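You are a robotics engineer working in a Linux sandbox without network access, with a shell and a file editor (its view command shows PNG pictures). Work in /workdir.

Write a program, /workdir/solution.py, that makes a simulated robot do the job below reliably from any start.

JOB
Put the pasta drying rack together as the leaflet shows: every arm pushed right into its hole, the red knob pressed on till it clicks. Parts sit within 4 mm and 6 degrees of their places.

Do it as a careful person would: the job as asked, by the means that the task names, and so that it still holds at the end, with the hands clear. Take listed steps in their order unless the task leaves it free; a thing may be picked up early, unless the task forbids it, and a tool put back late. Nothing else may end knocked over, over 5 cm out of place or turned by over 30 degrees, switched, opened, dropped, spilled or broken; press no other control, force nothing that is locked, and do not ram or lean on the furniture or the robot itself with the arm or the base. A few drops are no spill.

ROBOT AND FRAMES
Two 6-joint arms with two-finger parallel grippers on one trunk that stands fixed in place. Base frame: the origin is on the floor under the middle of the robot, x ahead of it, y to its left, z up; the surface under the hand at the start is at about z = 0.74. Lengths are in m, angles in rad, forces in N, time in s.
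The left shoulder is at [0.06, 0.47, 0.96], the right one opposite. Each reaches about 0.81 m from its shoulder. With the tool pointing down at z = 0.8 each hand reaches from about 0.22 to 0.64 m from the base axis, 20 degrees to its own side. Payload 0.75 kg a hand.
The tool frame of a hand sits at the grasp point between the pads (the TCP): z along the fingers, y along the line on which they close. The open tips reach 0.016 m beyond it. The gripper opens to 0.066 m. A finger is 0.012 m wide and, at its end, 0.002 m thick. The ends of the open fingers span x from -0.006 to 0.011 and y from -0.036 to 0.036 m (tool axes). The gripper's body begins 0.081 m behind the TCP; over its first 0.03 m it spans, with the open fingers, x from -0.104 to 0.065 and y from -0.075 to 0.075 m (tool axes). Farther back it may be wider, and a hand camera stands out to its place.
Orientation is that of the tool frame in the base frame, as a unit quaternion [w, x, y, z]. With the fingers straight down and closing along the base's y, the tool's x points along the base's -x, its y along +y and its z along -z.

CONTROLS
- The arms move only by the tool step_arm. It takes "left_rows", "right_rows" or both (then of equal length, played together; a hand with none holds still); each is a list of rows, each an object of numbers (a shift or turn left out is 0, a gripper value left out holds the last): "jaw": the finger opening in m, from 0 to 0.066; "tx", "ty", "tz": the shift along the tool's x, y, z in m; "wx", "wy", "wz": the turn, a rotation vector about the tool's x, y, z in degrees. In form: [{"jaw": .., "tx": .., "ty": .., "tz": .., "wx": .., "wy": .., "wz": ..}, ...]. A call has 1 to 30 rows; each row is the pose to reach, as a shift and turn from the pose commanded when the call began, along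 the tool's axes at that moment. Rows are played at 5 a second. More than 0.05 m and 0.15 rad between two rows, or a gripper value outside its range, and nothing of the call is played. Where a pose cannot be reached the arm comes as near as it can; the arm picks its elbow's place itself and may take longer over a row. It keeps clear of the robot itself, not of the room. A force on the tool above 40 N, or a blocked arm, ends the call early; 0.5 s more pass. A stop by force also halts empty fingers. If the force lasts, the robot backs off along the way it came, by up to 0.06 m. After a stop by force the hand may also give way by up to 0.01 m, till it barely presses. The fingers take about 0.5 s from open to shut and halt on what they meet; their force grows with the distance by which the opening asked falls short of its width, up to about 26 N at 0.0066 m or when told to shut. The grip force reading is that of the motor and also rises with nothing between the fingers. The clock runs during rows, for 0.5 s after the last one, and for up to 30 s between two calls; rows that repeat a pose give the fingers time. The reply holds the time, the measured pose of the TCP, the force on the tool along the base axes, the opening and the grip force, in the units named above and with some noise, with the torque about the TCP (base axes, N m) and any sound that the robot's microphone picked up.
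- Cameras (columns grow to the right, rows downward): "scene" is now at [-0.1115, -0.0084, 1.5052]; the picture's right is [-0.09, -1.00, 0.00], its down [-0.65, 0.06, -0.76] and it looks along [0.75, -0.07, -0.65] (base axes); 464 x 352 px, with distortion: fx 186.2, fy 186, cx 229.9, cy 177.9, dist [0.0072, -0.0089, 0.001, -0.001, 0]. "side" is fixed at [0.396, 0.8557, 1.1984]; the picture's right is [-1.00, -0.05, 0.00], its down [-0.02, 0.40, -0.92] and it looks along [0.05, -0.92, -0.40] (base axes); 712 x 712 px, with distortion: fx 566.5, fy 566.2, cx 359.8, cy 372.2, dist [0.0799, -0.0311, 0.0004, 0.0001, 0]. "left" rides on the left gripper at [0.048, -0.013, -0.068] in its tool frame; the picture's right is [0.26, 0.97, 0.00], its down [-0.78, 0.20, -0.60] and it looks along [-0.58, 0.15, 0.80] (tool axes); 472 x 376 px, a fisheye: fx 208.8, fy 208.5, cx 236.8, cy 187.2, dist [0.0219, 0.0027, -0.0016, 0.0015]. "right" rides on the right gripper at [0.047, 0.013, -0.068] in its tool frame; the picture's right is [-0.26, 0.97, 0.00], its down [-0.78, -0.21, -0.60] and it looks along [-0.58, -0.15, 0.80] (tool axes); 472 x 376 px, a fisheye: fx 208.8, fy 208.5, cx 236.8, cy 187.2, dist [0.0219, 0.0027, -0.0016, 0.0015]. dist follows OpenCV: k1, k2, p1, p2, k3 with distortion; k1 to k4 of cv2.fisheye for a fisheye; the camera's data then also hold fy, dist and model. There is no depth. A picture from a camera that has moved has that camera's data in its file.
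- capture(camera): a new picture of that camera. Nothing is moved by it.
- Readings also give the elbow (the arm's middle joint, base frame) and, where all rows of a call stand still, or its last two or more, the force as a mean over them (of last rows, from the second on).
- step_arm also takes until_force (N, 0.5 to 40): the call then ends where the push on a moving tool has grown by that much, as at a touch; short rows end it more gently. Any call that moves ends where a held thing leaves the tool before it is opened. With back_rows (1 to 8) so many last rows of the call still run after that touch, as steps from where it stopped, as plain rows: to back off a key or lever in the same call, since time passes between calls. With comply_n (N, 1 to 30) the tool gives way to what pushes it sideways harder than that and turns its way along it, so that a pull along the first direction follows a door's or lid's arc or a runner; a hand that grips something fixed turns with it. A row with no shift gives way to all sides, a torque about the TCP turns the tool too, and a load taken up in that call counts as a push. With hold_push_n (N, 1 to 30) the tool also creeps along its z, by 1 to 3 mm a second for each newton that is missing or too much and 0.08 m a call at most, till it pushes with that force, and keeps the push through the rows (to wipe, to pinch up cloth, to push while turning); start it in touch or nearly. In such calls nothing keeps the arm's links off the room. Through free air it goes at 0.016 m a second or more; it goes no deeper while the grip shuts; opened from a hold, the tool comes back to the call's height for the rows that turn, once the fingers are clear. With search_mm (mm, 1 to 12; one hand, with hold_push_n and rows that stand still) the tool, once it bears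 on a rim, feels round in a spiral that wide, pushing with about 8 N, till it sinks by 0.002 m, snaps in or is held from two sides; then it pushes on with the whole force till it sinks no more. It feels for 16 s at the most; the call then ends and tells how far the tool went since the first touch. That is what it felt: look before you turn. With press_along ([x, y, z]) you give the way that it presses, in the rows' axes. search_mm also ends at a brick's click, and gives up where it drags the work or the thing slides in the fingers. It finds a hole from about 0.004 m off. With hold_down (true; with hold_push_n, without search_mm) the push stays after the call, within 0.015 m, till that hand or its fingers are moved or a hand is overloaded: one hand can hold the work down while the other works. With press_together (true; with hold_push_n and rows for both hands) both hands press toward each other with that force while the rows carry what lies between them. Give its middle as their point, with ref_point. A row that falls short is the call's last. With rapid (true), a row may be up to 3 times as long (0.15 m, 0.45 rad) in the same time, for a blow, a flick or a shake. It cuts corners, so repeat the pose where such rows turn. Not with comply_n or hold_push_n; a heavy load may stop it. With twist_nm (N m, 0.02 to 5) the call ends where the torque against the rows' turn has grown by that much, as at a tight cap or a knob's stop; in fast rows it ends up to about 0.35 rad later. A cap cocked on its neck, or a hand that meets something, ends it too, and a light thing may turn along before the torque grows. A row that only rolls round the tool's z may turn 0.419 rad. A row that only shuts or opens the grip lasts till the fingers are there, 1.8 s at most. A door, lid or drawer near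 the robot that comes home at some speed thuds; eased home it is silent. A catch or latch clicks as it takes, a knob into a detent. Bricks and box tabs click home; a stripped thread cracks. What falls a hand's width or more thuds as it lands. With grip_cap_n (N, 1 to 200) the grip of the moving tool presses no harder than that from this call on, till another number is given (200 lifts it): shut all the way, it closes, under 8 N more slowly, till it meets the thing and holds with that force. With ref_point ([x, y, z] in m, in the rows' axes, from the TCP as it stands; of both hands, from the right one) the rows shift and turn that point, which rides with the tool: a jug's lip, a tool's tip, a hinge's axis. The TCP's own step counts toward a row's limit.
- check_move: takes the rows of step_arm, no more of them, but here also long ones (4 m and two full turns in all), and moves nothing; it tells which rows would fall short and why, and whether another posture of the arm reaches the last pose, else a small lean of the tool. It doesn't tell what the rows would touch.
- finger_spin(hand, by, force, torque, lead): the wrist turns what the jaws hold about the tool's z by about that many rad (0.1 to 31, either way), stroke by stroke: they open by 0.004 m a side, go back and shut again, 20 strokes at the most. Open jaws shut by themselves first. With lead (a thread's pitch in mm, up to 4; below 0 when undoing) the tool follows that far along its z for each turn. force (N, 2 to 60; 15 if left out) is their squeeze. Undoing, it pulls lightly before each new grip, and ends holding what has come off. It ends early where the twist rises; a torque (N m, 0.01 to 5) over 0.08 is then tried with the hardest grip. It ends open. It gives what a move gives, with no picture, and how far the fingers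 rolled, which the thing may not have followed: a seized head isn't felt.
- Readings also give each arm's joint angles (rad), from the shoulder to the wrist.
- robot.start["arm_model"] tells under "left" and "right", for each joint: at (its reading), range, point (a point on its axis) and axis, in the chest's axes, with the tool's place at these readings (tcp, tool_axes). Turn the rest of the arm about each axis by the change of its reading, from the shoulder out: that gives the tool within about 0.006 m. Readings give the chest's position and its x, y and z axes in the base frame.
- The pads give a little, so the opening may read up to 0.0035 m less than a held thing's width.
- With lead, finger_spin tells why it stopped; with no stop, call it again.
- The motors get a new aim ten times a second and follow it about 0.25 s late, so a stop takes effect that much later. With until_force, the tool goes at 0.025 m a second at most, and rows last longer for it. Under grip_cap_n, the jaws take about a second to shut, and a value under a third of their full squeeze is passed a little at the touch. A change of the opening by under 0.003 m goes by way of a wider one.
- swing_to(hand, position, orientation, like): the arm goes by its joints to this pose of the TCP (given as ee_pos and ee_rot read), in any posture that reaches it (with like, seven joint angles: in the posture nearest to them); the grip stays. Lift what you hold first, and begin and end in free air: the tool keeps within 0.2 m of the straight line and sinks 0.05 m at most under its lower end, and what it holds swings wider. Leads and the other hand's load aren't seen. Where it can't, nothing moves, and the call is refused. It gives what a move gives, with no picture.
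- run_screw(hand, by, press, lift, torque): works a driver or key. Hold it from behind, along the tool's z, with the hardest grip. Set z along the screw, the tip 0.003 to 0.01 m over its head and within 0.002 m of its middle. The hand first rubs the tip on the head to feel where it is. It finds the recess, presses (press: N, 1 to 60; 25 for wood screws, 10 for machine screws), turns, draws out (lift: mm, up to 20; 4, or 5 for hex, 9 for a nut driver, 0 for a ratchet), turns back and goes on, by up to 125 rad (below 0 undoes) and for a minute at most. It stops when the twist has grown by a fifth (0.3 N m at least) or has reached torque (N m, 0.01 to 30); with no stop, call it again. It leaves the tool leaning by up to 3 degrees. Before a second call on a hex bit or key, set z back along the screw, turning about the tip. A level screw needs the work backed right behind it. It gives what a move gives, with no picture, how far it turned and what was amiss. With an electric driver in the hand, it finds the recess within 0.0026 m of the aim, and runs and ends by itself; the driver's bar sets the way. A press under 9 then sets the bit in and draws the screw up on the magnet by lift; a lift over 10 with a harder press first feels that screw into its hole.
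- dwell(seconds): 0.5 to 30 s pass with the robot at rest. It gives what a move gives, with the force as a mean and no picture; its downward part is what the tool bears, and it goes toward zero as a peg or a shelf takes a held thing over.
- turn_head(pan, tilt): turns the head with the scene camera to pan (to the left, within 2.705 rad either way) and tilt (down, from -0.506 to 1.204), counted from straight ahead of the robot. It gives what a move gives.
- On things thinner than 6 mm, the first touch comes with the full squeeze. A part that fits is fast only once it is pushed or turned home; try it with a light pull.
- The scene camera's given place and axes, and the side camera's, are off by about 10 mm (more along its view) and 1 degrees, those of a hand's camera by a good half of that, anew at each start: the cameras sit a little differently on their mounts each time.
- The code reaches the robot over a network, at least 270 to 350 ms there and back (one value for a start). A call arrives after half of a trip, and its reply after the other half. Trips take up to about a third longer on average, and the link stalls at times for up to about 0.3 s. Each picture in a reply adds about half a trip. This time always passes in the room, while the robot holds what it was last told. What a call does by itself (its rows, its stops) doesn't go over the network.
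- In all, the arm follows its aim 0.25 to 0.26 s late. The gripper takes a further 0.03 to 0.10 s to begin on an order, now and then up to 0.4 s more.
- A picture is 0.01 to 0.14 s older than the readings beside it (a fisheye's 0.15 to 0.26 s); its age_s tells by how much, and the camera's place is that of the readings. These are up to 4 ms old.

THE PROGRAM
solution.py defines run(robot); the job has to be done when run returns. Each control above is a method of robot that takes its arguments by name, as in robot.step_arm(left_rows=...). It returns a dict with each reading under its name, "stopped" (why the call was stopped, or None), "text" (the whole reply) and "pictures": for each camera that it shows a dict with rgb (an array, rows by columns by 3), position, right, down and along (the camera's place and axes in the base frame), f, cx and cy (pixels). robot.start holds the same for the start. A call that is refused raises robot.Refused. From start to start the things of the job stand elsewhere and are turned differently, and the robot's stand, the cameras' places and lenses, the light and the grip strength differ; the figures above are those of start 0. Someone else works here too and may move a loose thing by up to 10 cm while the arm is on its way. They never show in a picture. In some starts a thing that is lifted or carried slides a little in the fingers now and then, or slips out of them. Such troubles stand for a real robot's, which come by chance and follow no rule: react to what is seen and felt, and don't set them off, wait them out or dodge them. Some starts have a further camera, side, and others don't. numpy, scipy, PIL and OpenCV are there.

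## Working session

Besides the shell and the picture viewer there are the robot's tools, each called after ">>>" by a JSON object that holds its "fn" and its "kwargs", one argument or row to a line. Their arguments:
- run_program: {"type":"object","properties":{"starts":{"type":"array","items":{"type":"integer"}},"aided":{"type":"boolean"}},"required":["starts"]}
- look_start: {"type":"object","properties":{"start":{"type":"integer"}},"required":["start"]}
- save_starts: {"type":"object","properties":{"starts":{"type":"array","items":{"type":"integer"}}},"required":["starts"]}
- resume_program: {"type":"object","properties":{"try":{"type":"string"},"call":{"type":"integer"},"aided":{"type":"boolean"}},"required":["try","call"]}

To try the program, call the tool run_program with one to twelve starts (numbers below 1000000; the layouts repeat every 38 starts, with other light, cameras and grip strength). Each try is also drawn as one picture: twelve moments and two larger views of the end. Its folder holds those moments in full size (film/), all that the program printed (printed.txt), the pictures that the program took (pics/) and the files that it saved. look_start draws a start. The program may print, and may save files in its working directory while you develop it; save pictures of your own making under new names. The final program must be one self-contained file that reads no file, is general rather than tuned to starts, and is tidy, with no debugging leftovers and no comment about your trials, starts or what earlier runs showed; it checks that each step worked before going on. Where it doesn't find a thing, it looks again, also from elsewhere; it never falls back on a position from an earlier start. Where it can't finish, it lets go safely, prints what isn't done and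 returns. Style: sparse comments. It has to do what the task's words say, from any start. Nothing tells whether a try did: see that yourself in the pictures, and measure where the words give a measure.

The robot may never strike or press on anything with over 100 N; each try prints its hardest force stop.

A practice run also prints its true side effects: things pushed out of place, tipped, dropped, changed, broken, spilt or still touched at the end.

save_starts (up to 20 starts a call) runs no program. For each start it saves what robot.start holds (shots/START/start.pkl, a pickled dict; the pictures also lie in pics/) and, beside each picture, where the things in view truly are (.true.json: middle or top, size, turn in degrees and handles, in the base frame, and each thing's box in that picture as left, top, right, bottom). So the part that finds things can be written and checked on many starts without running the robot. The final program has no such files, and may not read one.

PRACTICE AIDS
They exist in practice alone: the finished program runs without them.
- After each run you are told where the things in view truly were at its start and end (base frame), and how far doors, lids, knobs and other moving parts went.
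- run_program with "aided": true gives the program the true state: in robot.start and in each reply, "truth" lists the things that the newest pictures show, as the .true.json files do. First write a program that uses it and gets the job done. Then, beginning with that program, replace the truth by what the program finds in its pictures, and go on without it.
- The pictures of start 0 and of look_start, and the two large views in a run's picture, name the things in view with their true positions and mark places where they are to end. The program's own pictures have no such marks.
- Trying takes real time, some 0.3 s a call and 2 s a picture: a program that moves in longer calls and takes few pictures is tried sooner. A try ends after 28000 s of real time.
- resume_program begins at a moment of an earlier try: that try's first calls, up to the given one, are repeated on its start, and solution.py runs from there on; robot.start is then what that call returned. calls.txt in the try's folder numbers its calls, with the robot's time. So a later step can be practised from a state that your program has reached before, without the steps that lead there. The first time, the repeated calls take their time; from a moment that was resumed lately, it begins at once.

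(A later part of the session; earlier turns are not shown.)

```bash
cd /workdir; cat src/a_geo.py src/b_vis.py
```

```text
"""Puts the pasta drying rack together: post into foot, eight arms from the bottom up, knob on top."""
import copy
import itertools
from contextlib import suppress
from dataclasses import dataclass
from functools import partial

import cv2
import numpy as np
from numpy.linalg import inv, norm
from scipy.optimize import least_squares
from scipy.sparse.csgraph import dijkstra
from scipy.spatial.transform import Rotation

X, Y, Z = np.eye(3)
DEG = np.pi / 180


# ---------------------------------------------------------------- poses

def unit(v):
    v = np.asarray(v, float)
    return v / (norm(v, axis=-1, keepdims=True) + 1e-12)


def rot(v):
    return Rotation.from_rotvec(v).as_matrix()


def rotvec(T):
    return Rotation.from_matrix(T[:3, :3]).as_rotvec()


def frame(p=(0, 0, 0), R=np.eye(3)):
    T = np.eye(4)
    T[:3, :3], T[:3, 3] = R, p
    return T


def turn(v):
    return frame(R=rot(v))


def apply(T, P):
    return np.asarray(P) @ T[:3, :3].T + T[:3, 3]


def twist(x):
    return frame(x[:3], rot(x[3:]))


def gap(A, B):
    """The shift and turn, in A's axes, that take A to B."""
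    D = inv(A) @ B
    return np.r_[D[:3, 3], rotvec(D)]


def blend(A, B, share):
    return A @ twist(gap(A, B) * share)


def between(a, b):
    """The smallest rotation that takes direction a to b."""
    axis = np.cross(a, b)
    return rot(unit(axis) * np.arctan2(norm(axis), np.dot(a, b)))


def respun(T, like):
    """T, spun about its own z so that it lies as near as it can to like."""
    return frame(T[:3, 3], between(like[:3, 2], T[:3, 2]) @ like[:3, :3])


def adjoint(T):
    A = np.kron(np.eye(2), T[:3, :3])
    A[:3, 3:] = np.cross(T[:3, 3], T[:3, :3].T).T
    return A


def fuse(estimates):
    """The mean of poses that come with their covariances."""
    first = estimates[0][0]
    pull = sum(inv(cov) @ gap(first, T) for T, cov in estimates)
    return first @ twist(np.linalg.solve(sum(inv(cov) for _, cov in estimates), pull))


def heading(v):
    return np.arctan2(v[1], v[0])


def wrap(angle, period=2 * np.pi):
    return (angle + period / 2) % period - period / 2


def aim(azimuth, pitch, roll=0.0):
    """Tool axes: fingers toward azimuth, pitch below level; at roll 0 the camera is underneath."""
    return rot(Z * azimuth) @ rot(Y * (np.pi / 2 + pitch)) @ rot(Z * roll)


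# ---------------------------------------------------------------- pictures and edge fitting
# A shape maps the eye's place in a thing's frame to its visible edge points.
# Each point is a row: place, tangent, and the way to the brighter side (zero if not known).

def line(a, b, n, bright=(0, 0, 0)):
    a, b = np.asarray(a, float), np.asarray(b, float)
    P = a + np.outer((np.arange(n) + 0.5) / n, b - a)
    return np.c_[P, np.tile(np.r_[unit(b - a), bright], (n, 1))]


def arc(r, z, middle, half, n, bright=0):
    t = middle + half * ((2 * np.arange(n) + 1) / n - 1)
    out = np.c_[np.cos(t), np.sin(t), 0 * t]
    return np.c_[r * out + z * Z, np.cross(Z, out), bright * out]


def flanks(eye, r, z0, z1, n, bright=0):
    half = np.arccos(min(r / norm(eye[:2]), 1))
    outs = [rot(Z * (heading(eye) + s * half)) @ X for s in (1, -1)]
    return np.vstack([line(r * o + z0 * Z, r * o + z1 * Z, n, bright * o) for o in outs])


def moved(T, E):
    return np.c_[apply(T, E[:, :3]), E[:, 3:6] @ T[:3, :3].T, E[:, 6:] @ T[:3, :3].T]


def spread(shift, angle, pivot=(0, 0, 0)):
    """Covariance of a pose, in its own axes, that may shift and may turn about pivot."""
    A = np.eye(6)
    A[:3, 3:] = np.cross(np.asarray(pivot, float), np.eye(3)).T
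    return A @ np.diag(np.r_[np.ones(3) * shift, np.ones(3) * angle] ** 2) @ A.T


@dataclass
class Fit:
    pose: np.ndarray
    info: np.ndarray
    share: float
    surprise: float
    score: float


def best_fit(fits):
    return max(fits, key=lambda fit: fit.score)


class View:
    def __init__(self, picture, pose=None):
        self.rgb = picture["rgb"].astype(np.float32)
        u, _, v = np.linalg.svd(np.c_[picture["right"], picture["down"], picture["along"]])
        self.pose = frame(picture["position"], u @ v) if pose is None else pose
        self.fisheye = picture["model"] == "fisheye"
        self.dist = [float(k) for k in picture["dist"]]
        self.focal = np.float32([picture["f"], picture["fy"]])
        self.centre = np.float32([picture["cx"], picture["cy"]])
        rows, cols = np.indices(self.rgb.shape[:2])
        self.free = np.ones(rows.shape, np.float32)
        if self.fisheye:
            self.free[np.hypot(cols - self.centre[0], rows - self.centre[1]) > 228] = 0
        self.level = np.percentile(self.rgb[self.free > 0].mean(1), 75) / 170
        self.maps = {}

    def lens(self, P):
        x, y, z, k = P[..., 0], P[..., 1], P[..., 2], self.dist
        if self.fisheye:
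            r = np.sqrt(x * x + y * y) + 1e-9
            t = np.arctan2(r, z)
            s = np.minimum(t * t, 2.5)
            g = t * (1 + s * (k[0] + s * (k[1] + s * (k[2] + s * k[3])))) / r
            u, v = x * g, y * g
        else:
            x, y = x / np.maximum(z, 1e-3), y / np.maximum(z, 1e-3)
            s = np.minimum(x * x + y * y, 2.5)
            g = 1 + s * (k[0] + s * (k[1] + s * k[4]))
            u = x * g + 2 * k[2] * x * y + k[3] * (s + 2 * x * x)
            v = y * g + 2 * k[3] * x * y + k[2] * (s + 2 * y * y)
        return np.stack([u, v], -1) * self.focal + self.centre

    def project(self, P):
        return self.lens(apply(inv(self.pose), P))

    def eye(self, T):
        return apply(inv(T), self.pose[:3, 3])

    def sample(self, uv, image=None):
        image = self.rgb if image is None else image
        flat = uv.reshape(-1, 2).astype(np.float32)
        grid = np.resize(flat, (len(flat) // 1024 + 1, 1024, 2))
        out = cv2.remap(image, grid, None, cv2.INTER_LINEAR).reshape((-1,) + image.shape[2:])
        return out[:len(flat)].reshape(uv.shape[:-1] + image.shape[2:])

    def without(self, bodies):
        """The picture less what the convex bodies, each given by points, cover of it."""
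        rest = copy.copy(self)
        rest.free, rest.maps = self.free.copy(), {}
        for P in bodies:
            hull = cv2.convexHull(np.clip(self.project(P), -2000, 2000).astype(np.int32))
            cv2.fillConvexPoly(rest.free, hull, 0)
            cv2.polylines(rest.free, [hull], True, 0, 5)
        return rest

    def doubt(self, T, shift=0.0, yaw=0.0):
        """How far from T a thing may show: the hand's own error, and its being shifted or turned on the table."""
        A = adjoint(inv(frame(R=T[:3, :3])))
        return spread(0.005, 0.04, self.eye(T)) + A @ spread([shift, shift, 0.2 * shift], [0, 0, yaw]) @ A.T

    def upright(self, T, height):
        """T without the hand's tilt, for a thing known to stand upright at this height."""
        eye, R = self.pose[:3, 3], between(T[:3, 2], Z)
        return frame(np.r_[(eye + R @ (T[:3, 3] - eye))[:2], height], R @ T[:3, :3])

    def linearise(self, T, E):
        """Pixels of the edge points, their normals and polarity, and how they move with T."""
        M = inv(self.pose) @ T
        P = apply(M, E[:, :3])
        uv = self.lens(P)
        G = np.stack([self.lens(P + 1e-5 * M[:3, i]) - uv for i in range(3)], -1) / 1e-5
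        normal = unit(np.einsum("nij,nj->ni", G, E[:, 3:6]))[:, ::-1] * [-1, 1]
        g = np.einsum("ni,nij->nj", normal, G)
        return uv, normal, np.sign((g * E[:, 6:]).sum(1)), np.c_[g, np.cross(E[:, :3], g)]

    def probe(self, uv, normal, polarity, reach):
        """Offset and weight of the likeliest edge along each normal."""
        s = np.arange(-reach - 1, reach + 1.01, 0.5)
        at = uv[:, None] + s[:, None] * normal[:, None]
        along = (normal[:, ::-1] * [-1, 1])[:, None]
        profile = sum(self.sample(at + k * along) for k in (-1.2, 0, 1.2)) / 3
        step = (profile[:, 2:] - profile[:, :-2]) / self.level
        free = self.sample(at, self.free) > 0.99
        g = norm(step, axis=2) * (step.sum(2) * polarity[:, None] >= 0)
        peak = (g[:, 1:-1] >= g[:, 2:]) & (g[:, 1:-1] > g[:, :-2]) & free[:, :-4] & free[:, 4:]
        rank = peak * np.sqrt(g[:, 1:-1]) * np.exp(-(s[2:-2] / reach) ** 2)
        n, i = np.arange(len(uv)), rank.argmax(1)
        a, b, c = g[n, i], g[n, i + 1], g[n, i + 2]
        weight = (rank.max(1) > 0) * np.clip((b - 2.5) / 8, 0, 1)
        offset = s[i + 2] + 0.25 * (a - c) / np.minimum(a - 2 * b + c, -1e-6)
        return np.where(weight > 0, offset, 0), weight, free[:, len(s) // 2 - 2:len(s) // 2 + 3].all(1)

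    def refine(self, shape, T, cov, reaches=(5, 3, 2, 2), prior=None):
        prior, stiff = T if prior is None else prior, inv(cov) * 0.5
        for reach in reaches:
            uv, normal, polarity, J = self.linearise(T, shape(self.eye(T)))
            offset, weight, seen = self.probe(uv, normal, polarity, reach)
            pull, dx = stiff @ gap(T, prior), np.zeros(6)
            for width in reach * np.array([0.8, 0.5, 0.35, 0.3]):
                w = weight / (1 + ((J @ dx - offset) / width) ** 2) ** 2
                info = J.T @ (J * w[:, None]) + stiff
                dx = np.linalg.solve(info, J.T @ (w * offset) + pull)
            T = T @ twist(dx)
        hits = (np.sqrt(weight) * np.exp(-((J @ dx - offset) / 0.8) ** 2))[seen].sum()
        surprise = gap(prior, T) @ stiff @ gap(prior, T)
        return Fit(T, info, hits / max(seen.sum(), 0.3 * len(seen)), surprise, hits - 0.3 * seen.sum() - surprise)

    def edge_maps(self, slack):
        """Edge strength within slack pixels, for 16 directions with a polarity and 16 without."""
        if slack not in self.maps:
            soft = cv2.GaussianBlur(self.rgb, (0, 0), 0.8) / (8 * self.level)
            gx, gy = cv2.Sobel(soft, -1, 1, 0), cv2.Sobel(soft, -1, 0, 1)
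            steps = [gx * float(np.cos(a)) + gy * float(np.sin(a)) for a in np.arange(8) * np.pi / 8]
            sizes = [np.sqrt(cv2.transform(s * s, np.ones((1, 3)))) for s in steps]
            free = cv2.erode(self.free, np.ones((3, 3)))
            plain = [np.maximum(sizes[k] - sizes[k - 4], 0) * free for k in range(8)]
            plain = [m / (m + 6) for m in plain]
            signed = [plain[k % 8] * ((cv2.transform(steps[k % 8], np.ones((1, 3))) > 0) == (k < 8)) for k in range(16)]
            disc = cv2.getStructuringElement(cv2.MORPH_ELLIPSE, (2 * slack + 1,) * 2)
            maps = [cv2.GaussianBlur(cv2.dilate(m, disc), (0, 0), 0.5 + 0.5 * slack) for m in signed + plain]
            maps = [(m - 0.5 * cv2.blur(m, (41, 41)) - 0.1) * free for m in maps]
            self.maps[slack] = np.pad(np.stack(maps + maps[16:]), ((0, 0), (1, 1), (1, 1)))
        return self.maps[slack]

    def rate(self, T, E, x, slack):
        """How well the edges E match at each of the poses T @ twist(x)."""
        M, maps = inv(self.pose) @ T, self.edge_maps(slack)
        R = np.float32(M[:3, :3] @ rot(x[:, 3:])).transpose(0, 2, 1)
        t = np.float32(apply(M, x[:, :3]))[:, None]
        uv = self.lens(np.float32(E[:, :3]) @ R + t)
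        d = self.lens(np.float32(E[:, :3] + 1e-3 * E[:, 3:6]) @ R + t) - uv
        polarity = self.linearise(T, E)[2]
        way = np.rint(np.arctan2(d[..., 0], -d[..., 1]) * (8 / np.pi)).astype(np.int32)
        way = (way + 8 * (polarity < 0)) % 16 + 16 * (polarity == 0)
        col, row = (np.clip(uv[..., i] + 1.5, 0, maps.shape[2 - i] - 1).astype(np.int32) for i in (0, 1))
        return maps[way, row, col].mean(1)

    def search(self, shape, T, cov, count=12000):
        """The best fit of the shape anywhere within cov of T."""
        rng, root = np.random.default_rng(0), np.linalg.cholesky(cov)
        E = shape(self.eye(T))
        shown = self.sample(self.project(apply(T, E[:, :3])), np.ones_like(self.free)) > 0
        E = E[shown] if shown.sum() > 15 else E
        E = E[::len(E) // 60 + 1]
        J = self.linearise(T, E)[3] @ root
        metric = J.T @ J / len(J)
        x = rng.standard_normal((count, 6)) * 1.3
        for slack, keep in ((5, 150), (5, 100), (3, 60), (3, 40), (2, 20), (1, 8)):
            x = x[np.argsort(0.003 * (x * x).sum(1) - self.rate(T, E, x @ root.T, slack))]
            best = []
            while len(x) and len(best) < keep:
                best.append(x[0])
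                x = x[(((x - x[0]) @ metric) * (x - x[0])).sum(1) > (slack + 1) ** 2]
            jitter = np.linalg.cholesky(inv(metric * 3 / slack ** 2 + np.eye(6) * 2))
            x = np.repeat(best, 3000 // len(best), 0)
            x = np.vstack([best, x + rng.standard_normal(x.shape) @ jitter.T])
        return best_fit(self.refine(shape, T @ twist(root @ b), cov, (4, 3, 2, 2), T) for b in best)

    def whirl(self, shape, T):
        """The best fit of a post that stands about at T but may face any way."""
        cov = spread(0.003, [0.02, 0.02, 0.15], Z * 0.2)
        return best_fit(self.refine(shape, T @ turn(Z * a), cov) for a in np.arange(30) * 12 * DEG).pose, cov

    def follow(self, shape, T, cov):
        """As search, but quick where the thing shows close to T."""
        fit = self.refine(shape, T, cov, (6, 4, 3, 2, 2))
        return fit if fit.share > 0.7 else best_fit([fit, self.search(shape, T, cov, 4000)])
```

```bash
cd /workdir; cat src/c_shapes.py src/c_tones.py src/d_arm.py
```

```text
# ---------------------------------------------------------------- the parts
# Frames: foot at the socket's mouth, post at the tenon's end, knob at the peg's end (all z up);
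# a dowel (one of the rack's arms) at its middle with z along it; a board at the middle of its top.

TABLE, BOARD_HEIGHT = 0.74, 0.012
FOOT_HALF, FOOT_HEIGHT, SOCKET_HALF = 0.08, 0.026, 0.0126
POST_R, POST_LENGTH, TENON_HALF, TENON_LENGTH = 0.02, 0.245, 0.011, 0.02
HOLE_DEPTH = 0.029
DOWEL_R, DOWEL_HALF = 0.006, 0.075
PEG_R, PEG_LENGTH = 0.0049, 0.0118
KNOB_PROFILE = np.c_[[0, 12.9, 13.6, 17.5, 17.4, 15.3, 4.2, 0], [11.8, 11.8, 15, 22.9, 31.7, 35.7, 43, 43]] / 1000
PAD = np.array([0.0037, 0, 0.002])
QUARTERS = [turn(Z * k * np.pi / 2) for k in range(4)]
HOLES = [turn(Z * 135 * DEG * i) @ frame([POST_R, 0, 0.1049 + 0.01662 * i], aim(np.pi, 0)) for i in range(8)]
BORE = arc(0.006, 0.003, 0, np.pi, 16, 1)


def countersink():
    out, depth = BORE[:, 6:], np.zeros(len(BORE))
    for _ in range(8):
        P = out * (0.0084 - 0.8 * depth)[:, None] + np.outer(depth, Z)
        depth = POST_R - np.sqrt(POST_R ** 2 - P[:, 1] ** 2)
    return np.c_[P, unit(np.roll(P, -1, 0) - np.roll(P, 1, 0)), out * (out[:, :1] < 0)]


RIM = countersink()


def fingers_shape(width):
    E = []
    for side in ([1, 1, 1], [1, -1, 1]):
        tip = np.array([PAD[0], width / 2, 0.016])
        for a, b, bright in (([-4.2, 0, 0], [4.2, 0, 0], Z), ([-5.5, 0, -1.5], [-10.6, 0, -30], -X),
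                             ([5.6, 0, -1.5], [12.5, 8.5, -30], X)):
            E.append(line((tip + np.array(a) / 1000) * side, (tip + np.array(b) / 1000) * side, 12, bright))
    return lambda eye: np.vstack(E)


def finger_hulls(tool, width):
    P = np.array([[-5.3, 0, 16], [5.3, 0, 16], [-5.3, 2, 16], [5.3, 2, 16], [-20, 0, -65], [22, 14, -37],
                  [24, 28, -40], [-24, 28, -40], [20, 10, -70], [20, 28, -70]]) / 1000 + [PAD[0], width / 2, 0]
    P = np.array([a + (b - a) * t for a in P for b in P for t in (0, 0.25, 0.5)])
    return apply(tool, P), apply(tool, P * [1, -1, 1])


def outline(half_x, half_y, r):
    E = []
    for k, Q in enumerate(QUARTERS):
        a, b = (half_y, half_x) if k % 2 else (half_x, half_y)
        E += [moved(Q, line([a, r - b, 0], [a, b - r, 0], 10, X)),
              moved(Q @ frame([a - r, b - r, 0]), arc(r, 0, np.pi / 4, np.pi / 4, 4, 1))]
    return np.vstack(E)


def slab(eye, E, height):
    facing = (unit(eye - E[:, :3]) * E[:, 6:]).sum(1)
    low, crease = E[facing > 0.1], E[facing > 0.3]
    low[:, 2] -= height
    crease[:, 6:] *= -1
    return np.vstack([E[facing < -0.05], low, crease])


FOOT_OUTLINE = outline(FOOT_HALF, FOOT_HALF, 0.0203)
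SOCKET = np.vstack([moved(Q, line([SOCKET_HALF, -0.01, 0], [SOCKET_HALF, 0.01, 0], 6, X)) for Q in QUARTERS])


def foot_shape(eye):
    E = slab(eye, FOOT_OUTLINE, FOOT_HEIGHT - 0.002)
    return np.vstack([E, SOCKET[unit(eye - SOCKET[:, :3])[:, 2] * 0.4 < np.abs((unit(eye) * SOCKET[:, 6:]).sum(1))]])


def plain_post_shape(eye):
    near = heading(eye)
    E = [flanks(eye, POST_R, TENON_LENGTH + 0.004, POST_LENGTH - 0.003, 30), arc(POST_R, TENON_LENGTH, near, 1.2, 12)]
    if eye[2] > POST_LENGTH + 0.01:
        E += [arc(POST_R - 0.0005, POST_LENGTH, near + np.pi, 1.2, 12), arc(0.005, POST_LENGTH, 0, np.pi, 8, 1)]
    else:
        E.append(arc(POST_R, POST_LENGTH - 0.0005, near, 1.2, 12))
    return np.vstack(E)


def post_shape(eye, first_open=0, tenon=True):
    E = [plain_post_shape(eye)]
    for H in HOLES[first_open:]:
        e = unit(apply(inv(H), eye))
        if e[2] < -0.35:
            bore = -e[2] - BORE[:, 6:] @ e > 0.15
            rim = (~bore | (np.abs(BORE[:, 6]) > 0.7)) & (RIM[:, 1] / POST_R * e[1] - e[2] > 0.15)
            E.append(moved(H, np.vstack([BORE[bore], RIM[rim]])))
    for Q in QUARTERS if tenon else ():
        e, h = Q[:3, :3].T @ eye, TENON_HALF
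        seen = TENON_LENGTH - 0.002 - max(e[2] - TENON_LENGTH, 0) * 0.009 / (norm(e[:2]) - POST_R)
        if e[0] > 0.03 and seen > 0:
            E.append(moved(Q, line([h, -0.009, 0], [h, 0.009, 0], 6)))
        if (e[0] > h) != (e[1] > h) and seen > 0:
            E.append(moved(Q, line([h, h, 0.002], [h, h, 0.002 + seen], 5)))
    return np.vstack(E)


def dowel_shape(eye, bright=0, span=(-DOWEL_HALF, DOWEL_HALF)):
    E = [flanks(eye, DOWEL_R, span[0] + 0.003, span[1] - 0.003, 18, bright)]
    for end in np.sign([z for z in span if abs(z) == DOWEL_HALF]):
        side = heading(eye) + (np.pi if eye[2] * end > DOWEL_HALF else 0)
        rim = arc(DOWEL_R - 0.0006, end * (DOWEL_HALF - 0.0003), side, 0.9, 9)
        rim[:, 8] = end * bright
        E.append(rim)
    return np.vstack(E)


def rack_shape(eye, count):
    """The post in its foot, with the roots of the arms that are in."""
    E = [post_shape(eye, count, False)]
    for H in HOLES[:count]:
        root = moved(H, flanks(apply(inv(H), eye), DOWEL_R, -0.04, -0.004, 6))
        ray = unit(eye[:2] - root[:, :2])
        ahead = -(root[:, :2] * ray).sum(1)
        E.append(root[(ahead < 0) | (norm(root[:, :2] + ray * ahead[:, None], axis=1) > POST_R + 0.001)])
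    return np.vstack(E)


def lathe(eye, profile):
    """Outline of a turned body whose profile is given as rows of radius and height."""
    (r, z), (dr, dz) = profile[:-1].T, np.diff(profile, axis=0).T
    edge = np.arccos(np.clip((dz * r + dr * (eye[2] - z)) / (dz * norm(eye[:2]) + 1e-12), -1, 1))
    E = []
    for (k, t), s in itertools.product(enumerate(edge), (1, -1)):
        if 0 < t < np.pi:
            E.append(moved(turn(Z * (heading(eye) + s * t)), line(*np.insert(profile[k:k + 2], 1, 0, 1), 4)))
        if k and abs(t - edge[k - 1]) > 0.25:
            E.append(arc(*profile[k], heading(eye) + s * (t + edge[k - 1]) / 2, abs(t - edge[k - 1]) / 2, 4))
    return np.vstack(E)


def knob_shape(eye, peg=True):
    E = [lathe(eye, KNOB_PROFILE)]
    seen = PEG_LENGTH - max(eye[2] - PEG_LENGTH, 0) * 0.008 / max(norm(eye[:2]) - 0.013, 1e-3)
    if peg and seen > 0.003:
        E += [flanks(eye, PEG_R, 0.001, seen - 0.001, 5), arc(PEG_R - 0.0003, 0, heading(eye), 1, 5)]
    return np.vstack(E)


# ---------------------------------------------------------------- finding things from afar
# A stencil's rows are points of a thing with a weight: above 0 on it, below 0 just beside it.

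CELL = 0.004
FIELD = np.stack(np.meshgrid(np.arange(0.12, 0.92, CELL), np.arange(-0.72, 0.72, CELL), 0, indexing="ij"), -1)[:, :, 0]

# Log brightness, red over green and green over blue, all against the table: mean, then spread.
TONES = {"table": [[0, 0, 0], [0.18, 0.025, 0.035]], "wood": [[-0.15, 0.045, 0.075], [0.22, 0.03, 0.045]],
         "foot": [[-0.4, 0.26, 0.14], [0.25, 0.06, 0.08]], "board": [[-0.9, -0.01, -0.07], [0.25, 0.06, 0.1]],
         "knob": [[-0.8, 0.75, 0], [0.45, 0.22, 0.25]]}


def lattice(xs, ys, zs):
    return np.array(list(itertools.product(xs, ys, zs)), float)


def stencil(on, beside):
    return np.vstack([np.c_[P, np.full(len(P), sign / len(P))] for P, sign in ((on, 1), (beside, -1))])


def bar_stencil(r, z0, z1):
    along, off = np.linspace(z0 + r / 2, z1 - r / 2, 14), 1.25 * r + 0.007
    ends = lattice([0], [-r / 2, 0, r / 2], [z0 - off, z1 + off])
    return stencil(lattice([0], [-r / 3, r / 3], along), np.vstack([lattice([0], [-off, off], along), ends]))


FOOT_STENCIL = stencil(np.vstack([outline(h, h, 0.02)[::2, :3] for h in (0.072, 0.045)]), outline(0.095, 0.095, 0.035)[:, :3])
RUNGS = [frame([-0.125 + 0.048 * k, 0, 0.018], aim(np.pi / 2, 0)) for k in range(4)]
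POST_STENCIL = bar_stencil(POST_R, TENON_LENGTH, POST_LENGTH)
DOWEL_STENCIL = bar_stencil(DOWEL_R, -DOWEL_HALF, DOWEL_HALF)
RUNG_STENCIL = stencil(lattice([0], [-0.018, 0.018], [-0.065, -0.03, 0, 0.03, 0.065]), lattice([0], [0], [-0.065, -0.03, 0, 0.03, 0.065]))
BOARD_STENCIL = np.vstack([stencil(outline(0.148, 0.088, 0.01)[:, :3], outline(0.165, 0.105, 0.02)[:, :3]),
                           stencil(lattice([0.05, 0.07], [-0.047, 0.047], [0]), lattice([-0.1, -0.053, -0.005], [-0.047, 0.047], [0.012])) * [1, 1, 1, 0.3]]
                          + [np.c_[apply(T, RUNG_STENCIL[:, :3]), 0.2 * RUNG_STENCIL[:, 3]] for T in RUNGS])
KNOB_STENCIL = stencil(arc(0.012, 0.027, 0, np.pi, 8)[:, :3], arc(0.034, 0.027, 0, np.pi, 12)[:, :3])


class Overview:
    """A picture sorted by colour and laid out on level planes."""

    def __init__(self, view):
        self.view, self.planes = view, {}
        r, g, b = np.log(cv2.GaussianBlur(view.rgb, (0, 0), 0.6) + 8).transpose(2, 0, 1)
        light = (r + g + b) / 3
        tone = np.dstack([light, r - g + 0.18 * light, g - b + 0.15 * light])
        uv = view.project(FIELD[45:170:3, 55:-55:3] + Z * TABLE)
        self.tone = tone - np.median(view.sample(uv, tone)[view.sample(uv, view.free) > 0.99], 0)
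        odds = {name: np.exp(-0.5 * (((self.tone - mean) / size) ** 2).sum(2)) for name, (mean, size) in TONES.items()}
        self.maps = {name: np.float32(p / (sum(odds.values()) + 0.005)) * view.free for name, p in odds.items()}

    def plane(self, name, z):
        if (name, z) not in self.planes:
            self.planes[name, z] = np.pad(self.view.sample(self.view.project(FIELD + Z * z), self.maps[name]), 80)
        return self.planes[name, z]

    def rate(self, name, marks, T):
        return self.view.sample(self.view.project(apply(T, marks[:, :3])), self.maps[name]) @ marks[:, 3]

    def scan(self, name, marks, stances, least, apart=0.1):
        """The best places, as score and pose, for a thing that rests in one of the stances."""
        scores = np.zeros((len(stances),) + FIELD.shape[:2], np.float32)
        for score, T in zip(scores, stances):
            for (x, y, z), weight in zip(apply(T, marks[:, :3]), marks[:, 3]):
                i, j = 80 + round(x / CELL), 80 + round(y / CELL)
                score += float(weight) * self.plane(name, round(z, 3))[i:i + len(score), j:j + score.shape[1]]
        best, found = scores.max(0), []
        while best.max() > least and len(found) < 4:
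            i, j = np.unravel_index(best.argmax(), best.shape)
            found.append((best[i, j], frame(FIELD[i, j]) @ stances[scores[:, i, j].argmax()]))
            best[norm(FIELD - FIELD[i, j], axis=2) < apart] = 0
        return found


def stances(z, span=0, step=1, R=np.eye(3)):
    return [frame(Z * z, rot(Z * a * DEG) @ R) for a in np.arange(0, span + step / 2, step)]


# ---------------------------------------------------------------- arm geometry and path planning

SHOULDER = np.array([0.06, -0.47, 0.96])
UPPER, FORE, HAND, BEND = 0.30594, 0.3, 0.2, 0.1974
LOW = np.array([-3.054, -1.815, 0.035, -3.054, -1.833, -3.054])
HIGH = np.array([3.054, 1.2217, 3.107, 3.054, 2.199, 3.054])

# Bodies are sets of balls: x, y, z, radius.
FINGER = np.array([[3, 2, 11, 6], [3, 4, 0, 9], [3, 7, -13, 13], [-7, 11, -28, 13], [14, 11, -28, 13],
                   [-10, 15, -42, 15], [18, 15, -42, 15], [3, 18, -62, 22]]) / 1000
PALM = np.array([[x, y, -85, 20] for x in (-11, 17) for y in (-60, -30, 0, 30, 60)]
                + [[56, 13, -80, 14], [-4, 0, -110, 32], [0, 0, -145, 37], [0, 0, -175, 35], [0, 0, -200, 35],
                   [-80, 0, -112, 30], [-45, 0, -120, 20]]) / 1000
NOTHING = np.zeros((0, 4))


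def rod(a, b, r):
    n = int(norm(np.subtract(b, a)) / max(1.2 * r, 0.015)) + 2
    return np.c_[np.linspace(a, b, n), np.full(n, r)]


def placed(T, balls):
    return np.c_[apply(T, balls[:, :3]), balls[:, 3]]


def shell(balls):
    """Points on the skin of the balls."""
    return (balls[:, None, :3] + balls[:, None, 3:] * unit(lattice(*[(-1, 0, 1)] * 3))).reshape(-1, 3)


def spin(axis, angles):
    return rot(np.outer(angles, axis))


class Chain:
    """Kinematics of one arm, for many postures at once; the left arm mirrors the right."""

    def __init__(self, side):
        self.flip = np.array([1, -1.0 if side == "left" else 1, 1])
        self.shoulder = SHOULDER * self.flip

    def links(self, q):
        q = np.atleast_2d(q)
        base = spin(Z, q[:, 0])
        elbow = SHOULDER + (base @ spin(Y, q[:, 1] + BEND))[..., 2] * UPPER
        fore = base @ spin(Y, q[:, 1] + q[:, 2])
        wrist = elbow + fore[..., 2] * FORE
        R = fore @ spin(Z, q[:, 3]) @ spin(Y, q[:, 4]) @ spin(Z, q[:, 5])
        T = np.tile(np.eye(4), (len(q), 1, 1))
        T[:, :3, :3], T[:, :3, 3] = R * np.outer(self.flip, self.flip), (wrist + R[..., 2] * HAND) * self.flip
        return elbow * self.flip, wrist * self.flip, T

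    def forward(self, q):
        T = self.links(q)[2]
        return T if np.ndim(q) == 2 else T[0]

    def inverse(self, T):
        """Both wrist solutions for each pose, and their margin to the limits (below 0: out of reach)."""
        T = np.reshape(T, (-1, 4, 4))
        R = T[:, :3, :3] * np.outer(self.flip, self.flip)
        w = T[:, :3, 3] * self.flip - R[..., 2] * HAND - SHOULDER
        reach = norm(w, axis=1)
        d = np.clip(reach, 0.05, UPPER + FORE - 1e-6)
        yaw, lean = np.arctan2(w[:, 1], w[:, 0]), np.arctan2(norm(w[:, :2], axis=1), w[:, 2])
        upper = lean - np.arccos((UPPER ** 2 + d * d - FORE ** 2) / (2 * UPPER * d))
        fore = lean + np.arccos((FORE ** 2 + d * d - UPPER ** 2) / (2 * FORE * d))
        W = (spin(Z, yaw) @ spin(Y, fore)).transpose(0, 2, 1) @ R
        q = np.stack([np.c_[yaw, upper - BEND, fore - upper + BEND, np.arctan2(s * W[:, 1, 2], s * W[:, 0, 2]),
                            s * np.arccos(np.clip(W[:, 2, 2], -1, 1)), np.arctan2(s * W[:, 2, 1], -s * W[:, 2, 0])]
                      for s in (1, -1)], 1)
        margin = np.minimum(np.minimum(q - LOW, HIGH - q).min(2), 6 * (UPPER + FORE - reach)[:, None])
        return q, margin

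    def trace(self, poses, q):
        """The postures that lead on from q through the poses; None if the arm can't follow."""
        path = []
        for options, margin in zip(*self.inverse(np.array(poses))):
            k = np.abs(options - q).max(1).argmin()
            if margin[k] < 0 or np.abs(options[k] - q).max() > 1.7:
                return None
            q = options[k]
            path.append(q)

    def ease(self, tracks, branch=0):
        """Postures along each track of poses, and how easily the arm follows it (below 0: it can't)."""
        q, margin = self.inverse(np.array(tracks))
        q = q[:, branch].reshape(len(tracks), -1, 6)
        margin = np.minimum(margin[:, branch].reshape(q.shape[:2]), np.abs(q[..., 4]) - 0.15).min(1)
        return q, np.clip(1.3 - np.abs(np.diff(q, axis=1, prepend=q[:, :1])).max((1, 2)), None, margin.clip(None, 0.35))

    def body(self, q, width, load=NOTHING):
        """Balls of fingers, load, palm and arm, in that order, for each posture."""
        elbow, wrist, T = self.links(q)
        finger = FINGER + [0, width / 2, 0, 0]
        hand = np.vstack([finger, finger * [1, -1, 1, 1], load, PALM * np.r_[self.flip, 1]])
        centres = hand[:, :3] @ T[:, :3, :3].transpose(0, 2, 1) + T[:, None, :3, 3]
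        arm = [wrist + (elbow - wrist) * t for t in np.linspace(0.13, 1, 7)] + [(elbow + self.shoulder) / 2]
        radii = np.r_[hand[:, 3], [0.036] * 6, 0.05, 0.05]
        centres = np.concatenate([centres, np.stack(arm, 1)], 1)
        return np.concatenate([centres, np.broadcast_to(radii[:, None], centres.shape[:2] + (1,))], 2)


def spacing(bodies, balls):
    """For each ball of each body, the room to the nearest of the other balls."""
    if not len(balls):
        return np.ones(bodies.shape[:2])
    P, O = np.float32(bodies[..., :3].reshape(-1, 3)), np.float32(balls[:, :3])
    near = [(np.sqrt(np.maximum((p * p).sum(1)[:, None] - 2 * p @ O.T + (O * O).sum(1), 0)) - np.float32(balls[:, 3])).min(1)
            for p in np.array_split(P, len(P) // 4000 + 1)]
    return np.concatenate(near).reshape(bodies.shape[:2]) - bodies[..., 3]


def steps(a, b, size=0.06):
    n = int(np.abs((b - a) * [1, 1, 1, 0.55, 0.55, 0.45]).max() / size) + 1
    return a + np.outer(np.arange(1, n + 1) / n, b - a)


def find_path(chain, start, goal, room):
    """Via postures from start to goal that keep clear of everything; room rates postures."""
    rng = np.random.default_rng(1)
    ends = room(np.array([start, goal]))
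    nodes = [start, goal]
    for q in (start, goal):
        T = chain.forward(q)
        for up, back in ((0.06, 0), (0, 0.06), (0.06, 0.06), (0.15, 0.03), (0.1, 0.12), (0.25, 0.1)):
            lifted = chain.trace([frame(Z * up * t) @ T @ frame(-Z * back * t) for t in (0.3, 0.6, 1)], q)
            nodes += [] if lifted is None else [lifted[-1]]
    mixes = start + np.outer(rng.random(60), goal - start) + rng.normal([0, -0.35, 0, 0, 0, 0], 0.3, (60, 6))
    mixes = np.clip(mixes, LOW + 0.1, HIGH - 0.1)
    nodes = np.vstack([nodes, mixes[room(mixes) > 0.05][:16]])
    cost = norm((nodes[:, None] - nodes) * [1, 1, 1, 0.3, 0.4, 0.2], axis=2) + 0.05
    checked = set()
    while True:
        total, before = dijkstra(np.where(np.isfinite(cost), cost, 0), indices=0, return_predecessors=True)
        if not np.isfinite(total[1]):
            return None
        route = [1]
        while route[0]:
            route.insert(0, before[route[0]])
        fresh = [edge for edge in zip(route, route[1:]) if edge not in checked]
        if not fresh:
            return nodes[route]
        for a, b in fresh:
            path = steps(nodes[a], nodes[b], 0.025)
            free, tips = room(path), chain.forward(path)[:, :3, 3]
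            away = norm(tips[:, None] - chain.forward(nodes[:2])[:, :3, 3], axis=2)
            needed = np.minimum((ends - 0.004 + 0.1 * away).min(1), 0.015)
            wanted = np.minimum((ends + 0.4 * away).min(1), 0.05)
            cost[a, b] += np.inf if (free < needed).any() else 12 * np.maximum(wanted - free, 0).sum()
            checked.add((a, b))
```

```bash
cd /workdir; cat src/e_rig.py src/f_joint.py
```

```text
# ---------------------------------------------------------------- driving the robot

OPEN = 0.066


class Trouble(Exception):
    """A step didn't work."""


class Unseen(Trouble):
    """A thing wasn't where it was looked for."""


class Stuck(Trouble):
    """The held part has to be put down and taken anew."""


def friction_band(chain, q):
    """How far each joint rests from its command after a move up, and after a move down."""
    elbow, wrist, T = chain.links(q)
    way = unit(wrist - chain.shoulder - np.outer(wrist[:, 2] - chain.shoulder[2], Z))
    e, w, t = (((p - chain.shoulder) * way).sum(1) for p in (elbow, wrist, T[:, :3, 3]))
    a, b = (e + w + t)[:, None] / 3, ((w + t) / 2 - e)[:, None]
    up = np.array([-2.9, -0.4, -4, -2.6, -3, -2.3]) + a * [0, 14, 0, 0, 0, 0] + b * [0, 0, 19, 0, 0, 0]
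    down = np.array([2.7, 0.5, 3.3, 0.7, 4, 1]) + a * [0, 85, 0, 0, 0, 0] + b * [0, 0, 39, 0, 0, 0]
    return up / 1000, down / 1000


def straight(A, B, step=0.01):
    x = gap(A, B)
    n = int(max(norm(x[:3]) / step, norm(x[3:]) / (5 * step))) + 1
    return [A @ twist(x * (k + 1) / n) for k in range(n)]


class Arm(Chain):
    """Poses and postures are true ones, the readings' error taken out; only command and orders are in the robot's terms."""

    def __init__(self, rig, side):
        super().__init__(side)
        self.rig, self.side = rig, side
        self.error, self.bias = np.zeros(6), np.zeros(6)
        self.command = self.pose
        self.mount = self.camera_fix = None
        self.part = self.held = None

    def reading(self, name):
        return self.rig.state[f"{self.side}_{name}"]

    @property
    def q(self):
        return np.delete(self.reading("joint angles"), 2) + self.error

    @property
    def correction(self):
        return self.forward(self.q) @ inv(self.forward(self.q - self.error))

    @property
    def pose(self):
        R = Rotation.from_quat(np.roll(self.reading("ee_rot"), -1)).as_matrix()
        return self.correction @ frame(self.reading("ee_pos"), R)

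    @property
    def width(self):
        return self.reading("width")

    @property
    def load(self):
        return placed(self.held, self.part.balls) if self.part else NOTHING

    def balls(self):
        return self.body(self.q, self.width, self.load)[0]

    def play(self, poses, jaw=None, **options):
        rows = []
        for T in poses:
            rows += straight(rows[-1] if rows else self.command, T, 0.028)
        for k in range(0, len(rows), 30):
            shifts = [gap(self.command, T) * np.repeat([1, 1 / DEG], 3) for T in rows[k:k + 30]]
            shifts = [dict(zip(("tx", "ty", "tz", "wx", "wy", "wz"), x.tolist())) for x in shifts]
            shifts = shifts if jaw is None else [dict(x, jaw=jaw) for x in shifts]
            reply = self.rig.call("step_arm", **{self.side + "_rows": shifts}, **options)
            self.command = rows[k:k + 30][-1]
            if reply["stopped"]:
                self.resync()
                raise Trouble(f"the {self.side} arm was stopped: {reply['stopped']}")

    def lead(self, path, before):
        """The commands that bring the joints to the postures of path in spite of friction and sag."""
        way = np.clip(np.diff(path, axis=0, prepend=before[None]) / 0.001, -1, 1)
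        up, down = friction_band(self, path)
        return path - (up + down) / 2 - way * (up - down) / 2 - self.bias - self.error

    def exact_q(self):
        path = self.trace([self.pose], self.q)
        return self.q if path is None else path[0]

    def learn(self, q):
        miss = self.exact_q() - q
        if np.abs(miss).max() < 0.1:
            self.bias = np.clip(self.bias + 0.6 * np.clip(miss, -0.02, 0.02), -0.04, 0.04)

    def swing(self, q):
        order = self.lead(q[None], self.q)[0]
        T = self.forward(order)
        reply = self.rig.call("swing_to", hand=self.side, position=T[:3, 3].tolist(), like=np.insert(order, 2, 0).tolist(),
                              orientation=np.roll(Rotation.from_matrix(T[:3, :3]).as_quat(), 1).tolist())
        self.command = T
        return reply

    def resync(self):
        try:
            self.swing(self.q)
        except Trouble:
            self.command = inv(self.correction) @ self.pose

    def slide(self, *poses, step=0.01, free=True, **options):
        """Straight from where the hand is through the poses; free: nothing is touched at the end."""
        line_up = [self.pose]
        for T in poses:
            line_up += straight(line_up[-1], T, step)
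        path = self.trace(line_up[1:], self.q)
        if path is None:
            raise Trouble(f"the {self.side} arm can't reach")
        self.play(self.forward(self.lead(path, self.exact_q())), **options)
        if free:
            self.learn(path[-1])

    def settle(self, T, tolerance=0.001, tries=4):
        for _ in range(tries):
            x = gap(self.pose, T)
            if norm(x[:3]) < tolerance and norm(x[3:]) < 15 * tolerance:
                break
            self.slide(T)

    def glide(self, q, **options):
        self.play(self.forward(self.lead(steps(self.q, q), self.q)), **options)

    def rise(self, height=1.1):
        """Lifts the hand by the shoulder, which takes it straight up at first."""
        path = self.q - np.outer(np.arange(0, 1, 0.02), np.eye(6)[1])
        self.glide(path[np.argmax(self.forward(path)[:, 2, 3] > height)])

    def nudge(self, *shifts, **options):
        """Small moves on from the present command, with the slack of joints that turn back taken up first."""
        q = self.exact_q()
        path, order = self.trace([frame(shift) @ self.pose for shift in shifts], q), self.trace([self.command], q)
        if path is None or order is None:
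            raise Trouble(f"the {self.side} arm can't reach")
        orders, order = [], order[0]
        for before, goal in zip([q, *path], path):
            way = np.sign(goal - before) * (np.abs(goal - before) > 0.0015)
            order = order + goal - before
            order = order + way * (way * (self.lead(goal[None], before)[0] - order) - 0.004).clip(0)
            orders.append(order)
        self.play(self.forward(np.array(orders)), **options)

    def stages(self, a, b):
        """Splits a joint move so that the tool runs nearly straight in each part."""
        tips = self.forward(np.linspace(a, b, 9))[:, :3, 3]
        if norm(tips - np.linspace(tips[0], tips[-1], 9), axis=1).max() < 0.035 and np.abs(b - a).max() < 2:
            return [b]
        return self.stages(a, (a + b) / 2) + self.stages((a + b) / 2, b)

    def travel(self, goal, jaw=None, ignore=()):
        width = max(self.width, jaw or 0)
        route = find_path(self, self.q, goal, lambda q: self.rig.room(self, q, width, self.load, ignore))
        if route is None:
            raise Trouble(f"no clear way for the {self.side} arm")
        for a, b in zip(route, route[1:]):
            for q in self.stages(a, b):
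                try:
                    stopped = self.swing(q)["stopped"]
                except Trouble:
                    stopped = self.glide(q)
                if stopped or np.abs(self.q - q).max() > 0.25:
                    self.resync()
                    raise Trouble(f"the {self.side} arm was stopped on its way: {stopped}")
        self.learn(goal)
        if jaw is not None and abs(jaw - self.width) > 0.002:
            self.grip(jaw)

    def grip(self, jaw, force=200):
        self.play([self.command] * 2, min(jaw, OPEN), grip_cap_n=force)

    def look(self):
        view = View(self.rig.picture(self.side))
        view.pose = self.correction @ view.pose @ self.camera_fix
        view.tool = view.pose @ inv(self.mount)
        return view.without(finger_hulls(view.tool, self.width))

    def calibrate(self):
        """Finds how the camera truly sits on the hand from the outline of the open fingers."""
        view = View(self.rig.picture(self.side))
        fit = view.search(fingers_shape(self.width), self.pose, spread(0.006, 0.008, view.eye(self.pose)), 4000)
        if fit.share < 0.65:
            return False
        self.mount = inv(fit.pose) @ view.pose
        self.camera_fix = inv(view.pose) @ self.pose @ self.mount
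        return True


class Rig:
    def __init__(self, robot):
        self.robot, self.state = robot, robot.start
        self.left, self.right = Arm(self, "left"), Arm(self, "right")
        self.arms = self.left, self.right
        self.bodies, self.slabs, self.snaps = {}, [], 0

    def call(self, name, **arguments):
        try:
            reply = getattr(self.robot, name)(**arguments)
        except self.robot.Refused as refusal:
            raise Trouble(f"{name} was refused: {refusal}")
        self.snaps += any(word in str(reply.get("heard")) for word in ("snap", "click"))
        if "left_ee_pos" in reply:
            self.state = reply
        return reply

    def picture(self, camera):
        return self.call("capture", camera=camera)["pictures"][camera]

    def other(self, arm):
        return self.left if arm is self.right else self.right

    def room(self, arm, q, width, load=NOTHING, ignore=()):
        """How clear the arm is of the table, the things and the other arm in each posture."""
        bodies = arm.body(q, width, load)
        things = [balls for name, balls in self.bodies.items() if name not in ignore]
        things += [] if "other arm" in ignore else [self.other(arm).balls()]
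        x, z, r = bodies[..., 0], bodies[..., 2], bodies[..., 3]
        room = np.minimum(spacing(bodies, np.vstack(things + [NOTHING])), z - r - TABLE)
        for T, half in self.slabs:
            P = apply(inv(T), bodies[..., :3])
            outside = np.dstack([np.abs(P[..., :2]) - half, P[..., 2]])
            room = np.minimum(room, norm(outside.clip(0), axis=2) - r)
        trunk = np.maximum(x - 0.17, z - 0.92) - r
        return np.minimum(room, trunk).min(1)


# ---------------------------------------------------------------- fitting one part into another

@dataclass(eq=False)
class Part:
    name: str
    shape: object
    lead_shape: object  # what shows of it from the side while it is held
    sunk_shape: object  # and once it is in its hole
    balls: np.ndarray
    width: float
    jaw: float
    tip: np.ndarray  # the end that goes in first, with z pointing the way in
    depth: float
    slant: float  # how far askew it may enter


DOWN = turn(X * np.pi)
POST = Part("post", post_shape, post_shape, partial(post_shape, tenon=False),
            rod(Z * 0.02, Z * 0.228, 0.021), 2 * POST_R, OPEN, DOWN, TENON_LENGTH, 1.8 * DEG)
DOWEL = Part("arm", dowel_shape, partial(dowel_shape, span=(0.032, DOWEL_HALF)), partial(dowel_shape, span=(-DOWEL_HALF, 0.043)),
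             rod(-Z * 0.069, Z * 0.069, 0.0065), 2 * DOWEL_R, 0.042, frame(Z * DOWEL_HALF), HOLE_DEPTH, 1.4 * DEG)
KNOB = Part("knob", knob_shape, knob_shape, partial(knob_shape, peg=False),
            np.array([[0, 0, 0.027, 0.0185], [0, 0, 0.005, 0.007]]), 0.035, OPEN, DOWN, PEG_LENGTH, 2.5 * DEG)
DITHER = np.array([[0, 0], [0, 0], [1, 0], [-1, 0], [0, 1], [0, -1]]) * 0.0015


def locate(view, shape, T, cov, what, wide=False):
    fit = view.search(shape, T, cov) if wide else view.follow(shape, T, cov)
    if fit.share < 0.45 + 0.015 * fit.surprise:
        raise Unseen(f"the {what} wasn't seen where it should be")
    return fit


def felt(arm, wide=True):
    """Looks how the held part sits in the fingers, where it may have slid or swung."""
    view, A = arm.look(), adjoint(inv(arm.held))
    guess, slide = view.tool @ arm.held, 0.004 if not wide else 0.016 if arm.part is POST else 0.008
    cov = A @ spread([slide, 0.001, slide], [0.02, 0.12, 0.02]) @ A.T
    fit = locate(view, arm.part.shape, guess, cov, "held " + arm.part.name, wide)
    arm.held = inv(view.tool) @ (fit.pose if arm.part is POST else respun(fit.pose, guess))
    return view, fit


class Joint:
    """A held part on its way into a hole of the site, with the other hand looking on from the side."""

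    def __init__(self, arm, watcher, shape, site, seen, hole):
        self.arm, self.watcher, self.part = arm, watcher, arm.part
        self.shape, self.seen, self.last, self.hole = shape, seen, seen, hole
        self.target, self.tip = site @ hole, arm.held @ arm.part.tip

    def offset(self):
        """The tip's pose in the hole's frame, by the arm's readings."""
        return inv(self.target) @ self.arm.pose @ self.tip

    def compare(self, view, site, part):
        """The tip's pose in the hole's frame as one picture shows it, and its covariance."""
        tip = part.pose @ self.part.tip
        offset = inv(site.pose @ self.hole) @ tip
        A, B, ray = adjoint(inv(tip) @ site.pose), adjoint(inv(self.part.tip)), np.r_[view.eye(tip), 0, 0, 0]
        cov = A @ inv(site.info) @ A.T + B @ inv(part.info) @ B.T + np.outer(ray, ray) * (0.003 * norm(ray) / self.part.width) ** 2
        return offset if self.part is POST else respun(offset, np.eye(4)), cov + spread(0.0003, 0.004)

    def covering(self, T):
        return [shell(placed(T, self.part.balls))] + list(finger_hulls(T @ inv(self.arm.held), self.arm.width))

    def side_view(self):
        """The watcher's picture, the site in it, and where the readings put the part."""
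        view = self.watcher.look()
        guess = self.seen @ self.hole @ self.offset() @ inv(self.part.tip)
        site = locate(view.without(self.covering(guess)), self.shape, self.last, spread(0.003, 0.025), "hole")
        self.last = site.pose
        return view, site, guess

    def own_view(self, view, part, offset, cov):
        guess, A = part.pose @ self.part.tip @ inv(offset) @ inv(self.hole), adjoint(self.hole)
        view = view.without(self.covering(part.pose)[:1])
        try:
            return [self.compare(view, locate(view, self.shape, guess, A @ (cov + spread(0.002, 0.02)) @ A.T, "hole"), part)]
        except Unseen:
            return []

    def measure(self, wide=False):
        before = self.arm.held
        own = felt(self.arm, wide) if wide or self.part is not POST else None
        self.tip = self.arm.held @ inv(before) @ self.tip
        view, site, guess = self.side_view()
        cov = spread(*((0.009, 0.05) if wide else (0.003, 0.025)), self.part.tip[:3, 3])
        view = view if wide else view.without(self.covering(guess)[1:])
        estimates = [self.compare(view, site, locate(view, self.part.lead_shape, guess, cov, self.part.name, wide))]
        if self.part is not POST:
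            estimates += self.own_view(*own, *estimates[0])
        self.seen, self.tip = site.pose, inv(self.arm.pose) @ self.target @ fuse(estimates)

    def progress(self):
        """How deep the tip is in, and how far the hole has given way."""
        view, site, T = self.side_view()
        if self.part is not DOWEL:
            cov = spread(0.003, 0.025, self.part.tip[:3, 3])
            T = locate(view.without(self.covering(T)[1:]), self.part.sunk_shape, T, cov, self.part.name).pose
        tip, moved_hole = (inv(site.pose @ self.hole) @ T @ self.part.tip)[:3, 3], inv(self.seen @ self.hole) @ site.pose @ self.hole
        return (tip[2] if norm(tip[:2]) < 0.007 else 0), moved_hole[2, 3]

    def stand_off(self, distance):
        """Brings the tip before the hole, coming from behind so that no joint has slack on the way in."""
        self.arm.slide(*[self.target @ frame(-Z * d) @ inv(self.tip) for d in (distance + 0.007, distance)])

    def creep(self, aside, advance):
        x = self.offset()[:3, 3]
        self.arm.nudge(self.target[:3, :3] @ np.r_[0.8 * (aside - x[:2]) * (x[2] < -0.001), advance])

    def push(self, distance, **options):
        n = int(abs(distance) / 0.004) + 1
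        self.arm.nudge(*np.outer(np.arange(1, n + 1) / n, self.target[:3, 2] * distance), **options)

    def align(self):
        for k in range(5):
            self.stand_off(0.013)
            self.measure()
            x = gap(frame(-Z * 0.013), self.offset())
            if norm(x[:3]) < 0.005 and norm(x[3:]) < self.part.slant * (1 + k / 4):
                return
        raise Trouble(f"the {self.part.name} wouldn't line up")

    def enter(self):
        """Gets the tip a little way into the hole."""
        self.measure(wide=True)
        for aside in DITHER:
            self.align()
            for k in range(7):
                x = self.offset()[:3, 3]
                if x[2] > -0.005 and norm(x[:2] - aside) < 0.0007:
                    break
                self.creep(aside, np.clip(0.6 * (-0.003 - x[2]), -0.003, 0.004))
            for _ in range(3):
                self.creep(aside, 0.004)
            depth, give = self.progress()
            if 0.0025 < depth <= 0.006:
                self.push(0.005)
                depth, give = self.progress()
            if depth > 0.006:
                return depth
        self.stand_off(0.03)
        raise Trouble(f"the {self.part.name} wouldn't go in")

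    def drive(self, depth):
        """Pushes on until the part bottoms."""
        self.push(self.part.depth - depth + 0.002)
        for _ in range(6):
            before, depth = depth, self.progress()[0]
            if depth > self.part.depth - 0.002 or depth < before + 0.0005:
                break
            self.push(0.004)

    def stroke(self, depth):
        """Sends a dowel home with fingers that slide along it: held fast, it would wedge in the loose post."""
        for _ in range(6):
            self.arm.grip(0, 1)
            with suppress(Trouble):
                self.push(max(HOLE_DEPTH + 0.005 - depth, 0.006))
            depth, give = self.progress()
            if depth > HOLE_DEPTH + 0.006 or depth > HOLE_DEPTH - 0.001 and give > 0.004 + 0.04 * self.hole[2, 3]:
                break
```

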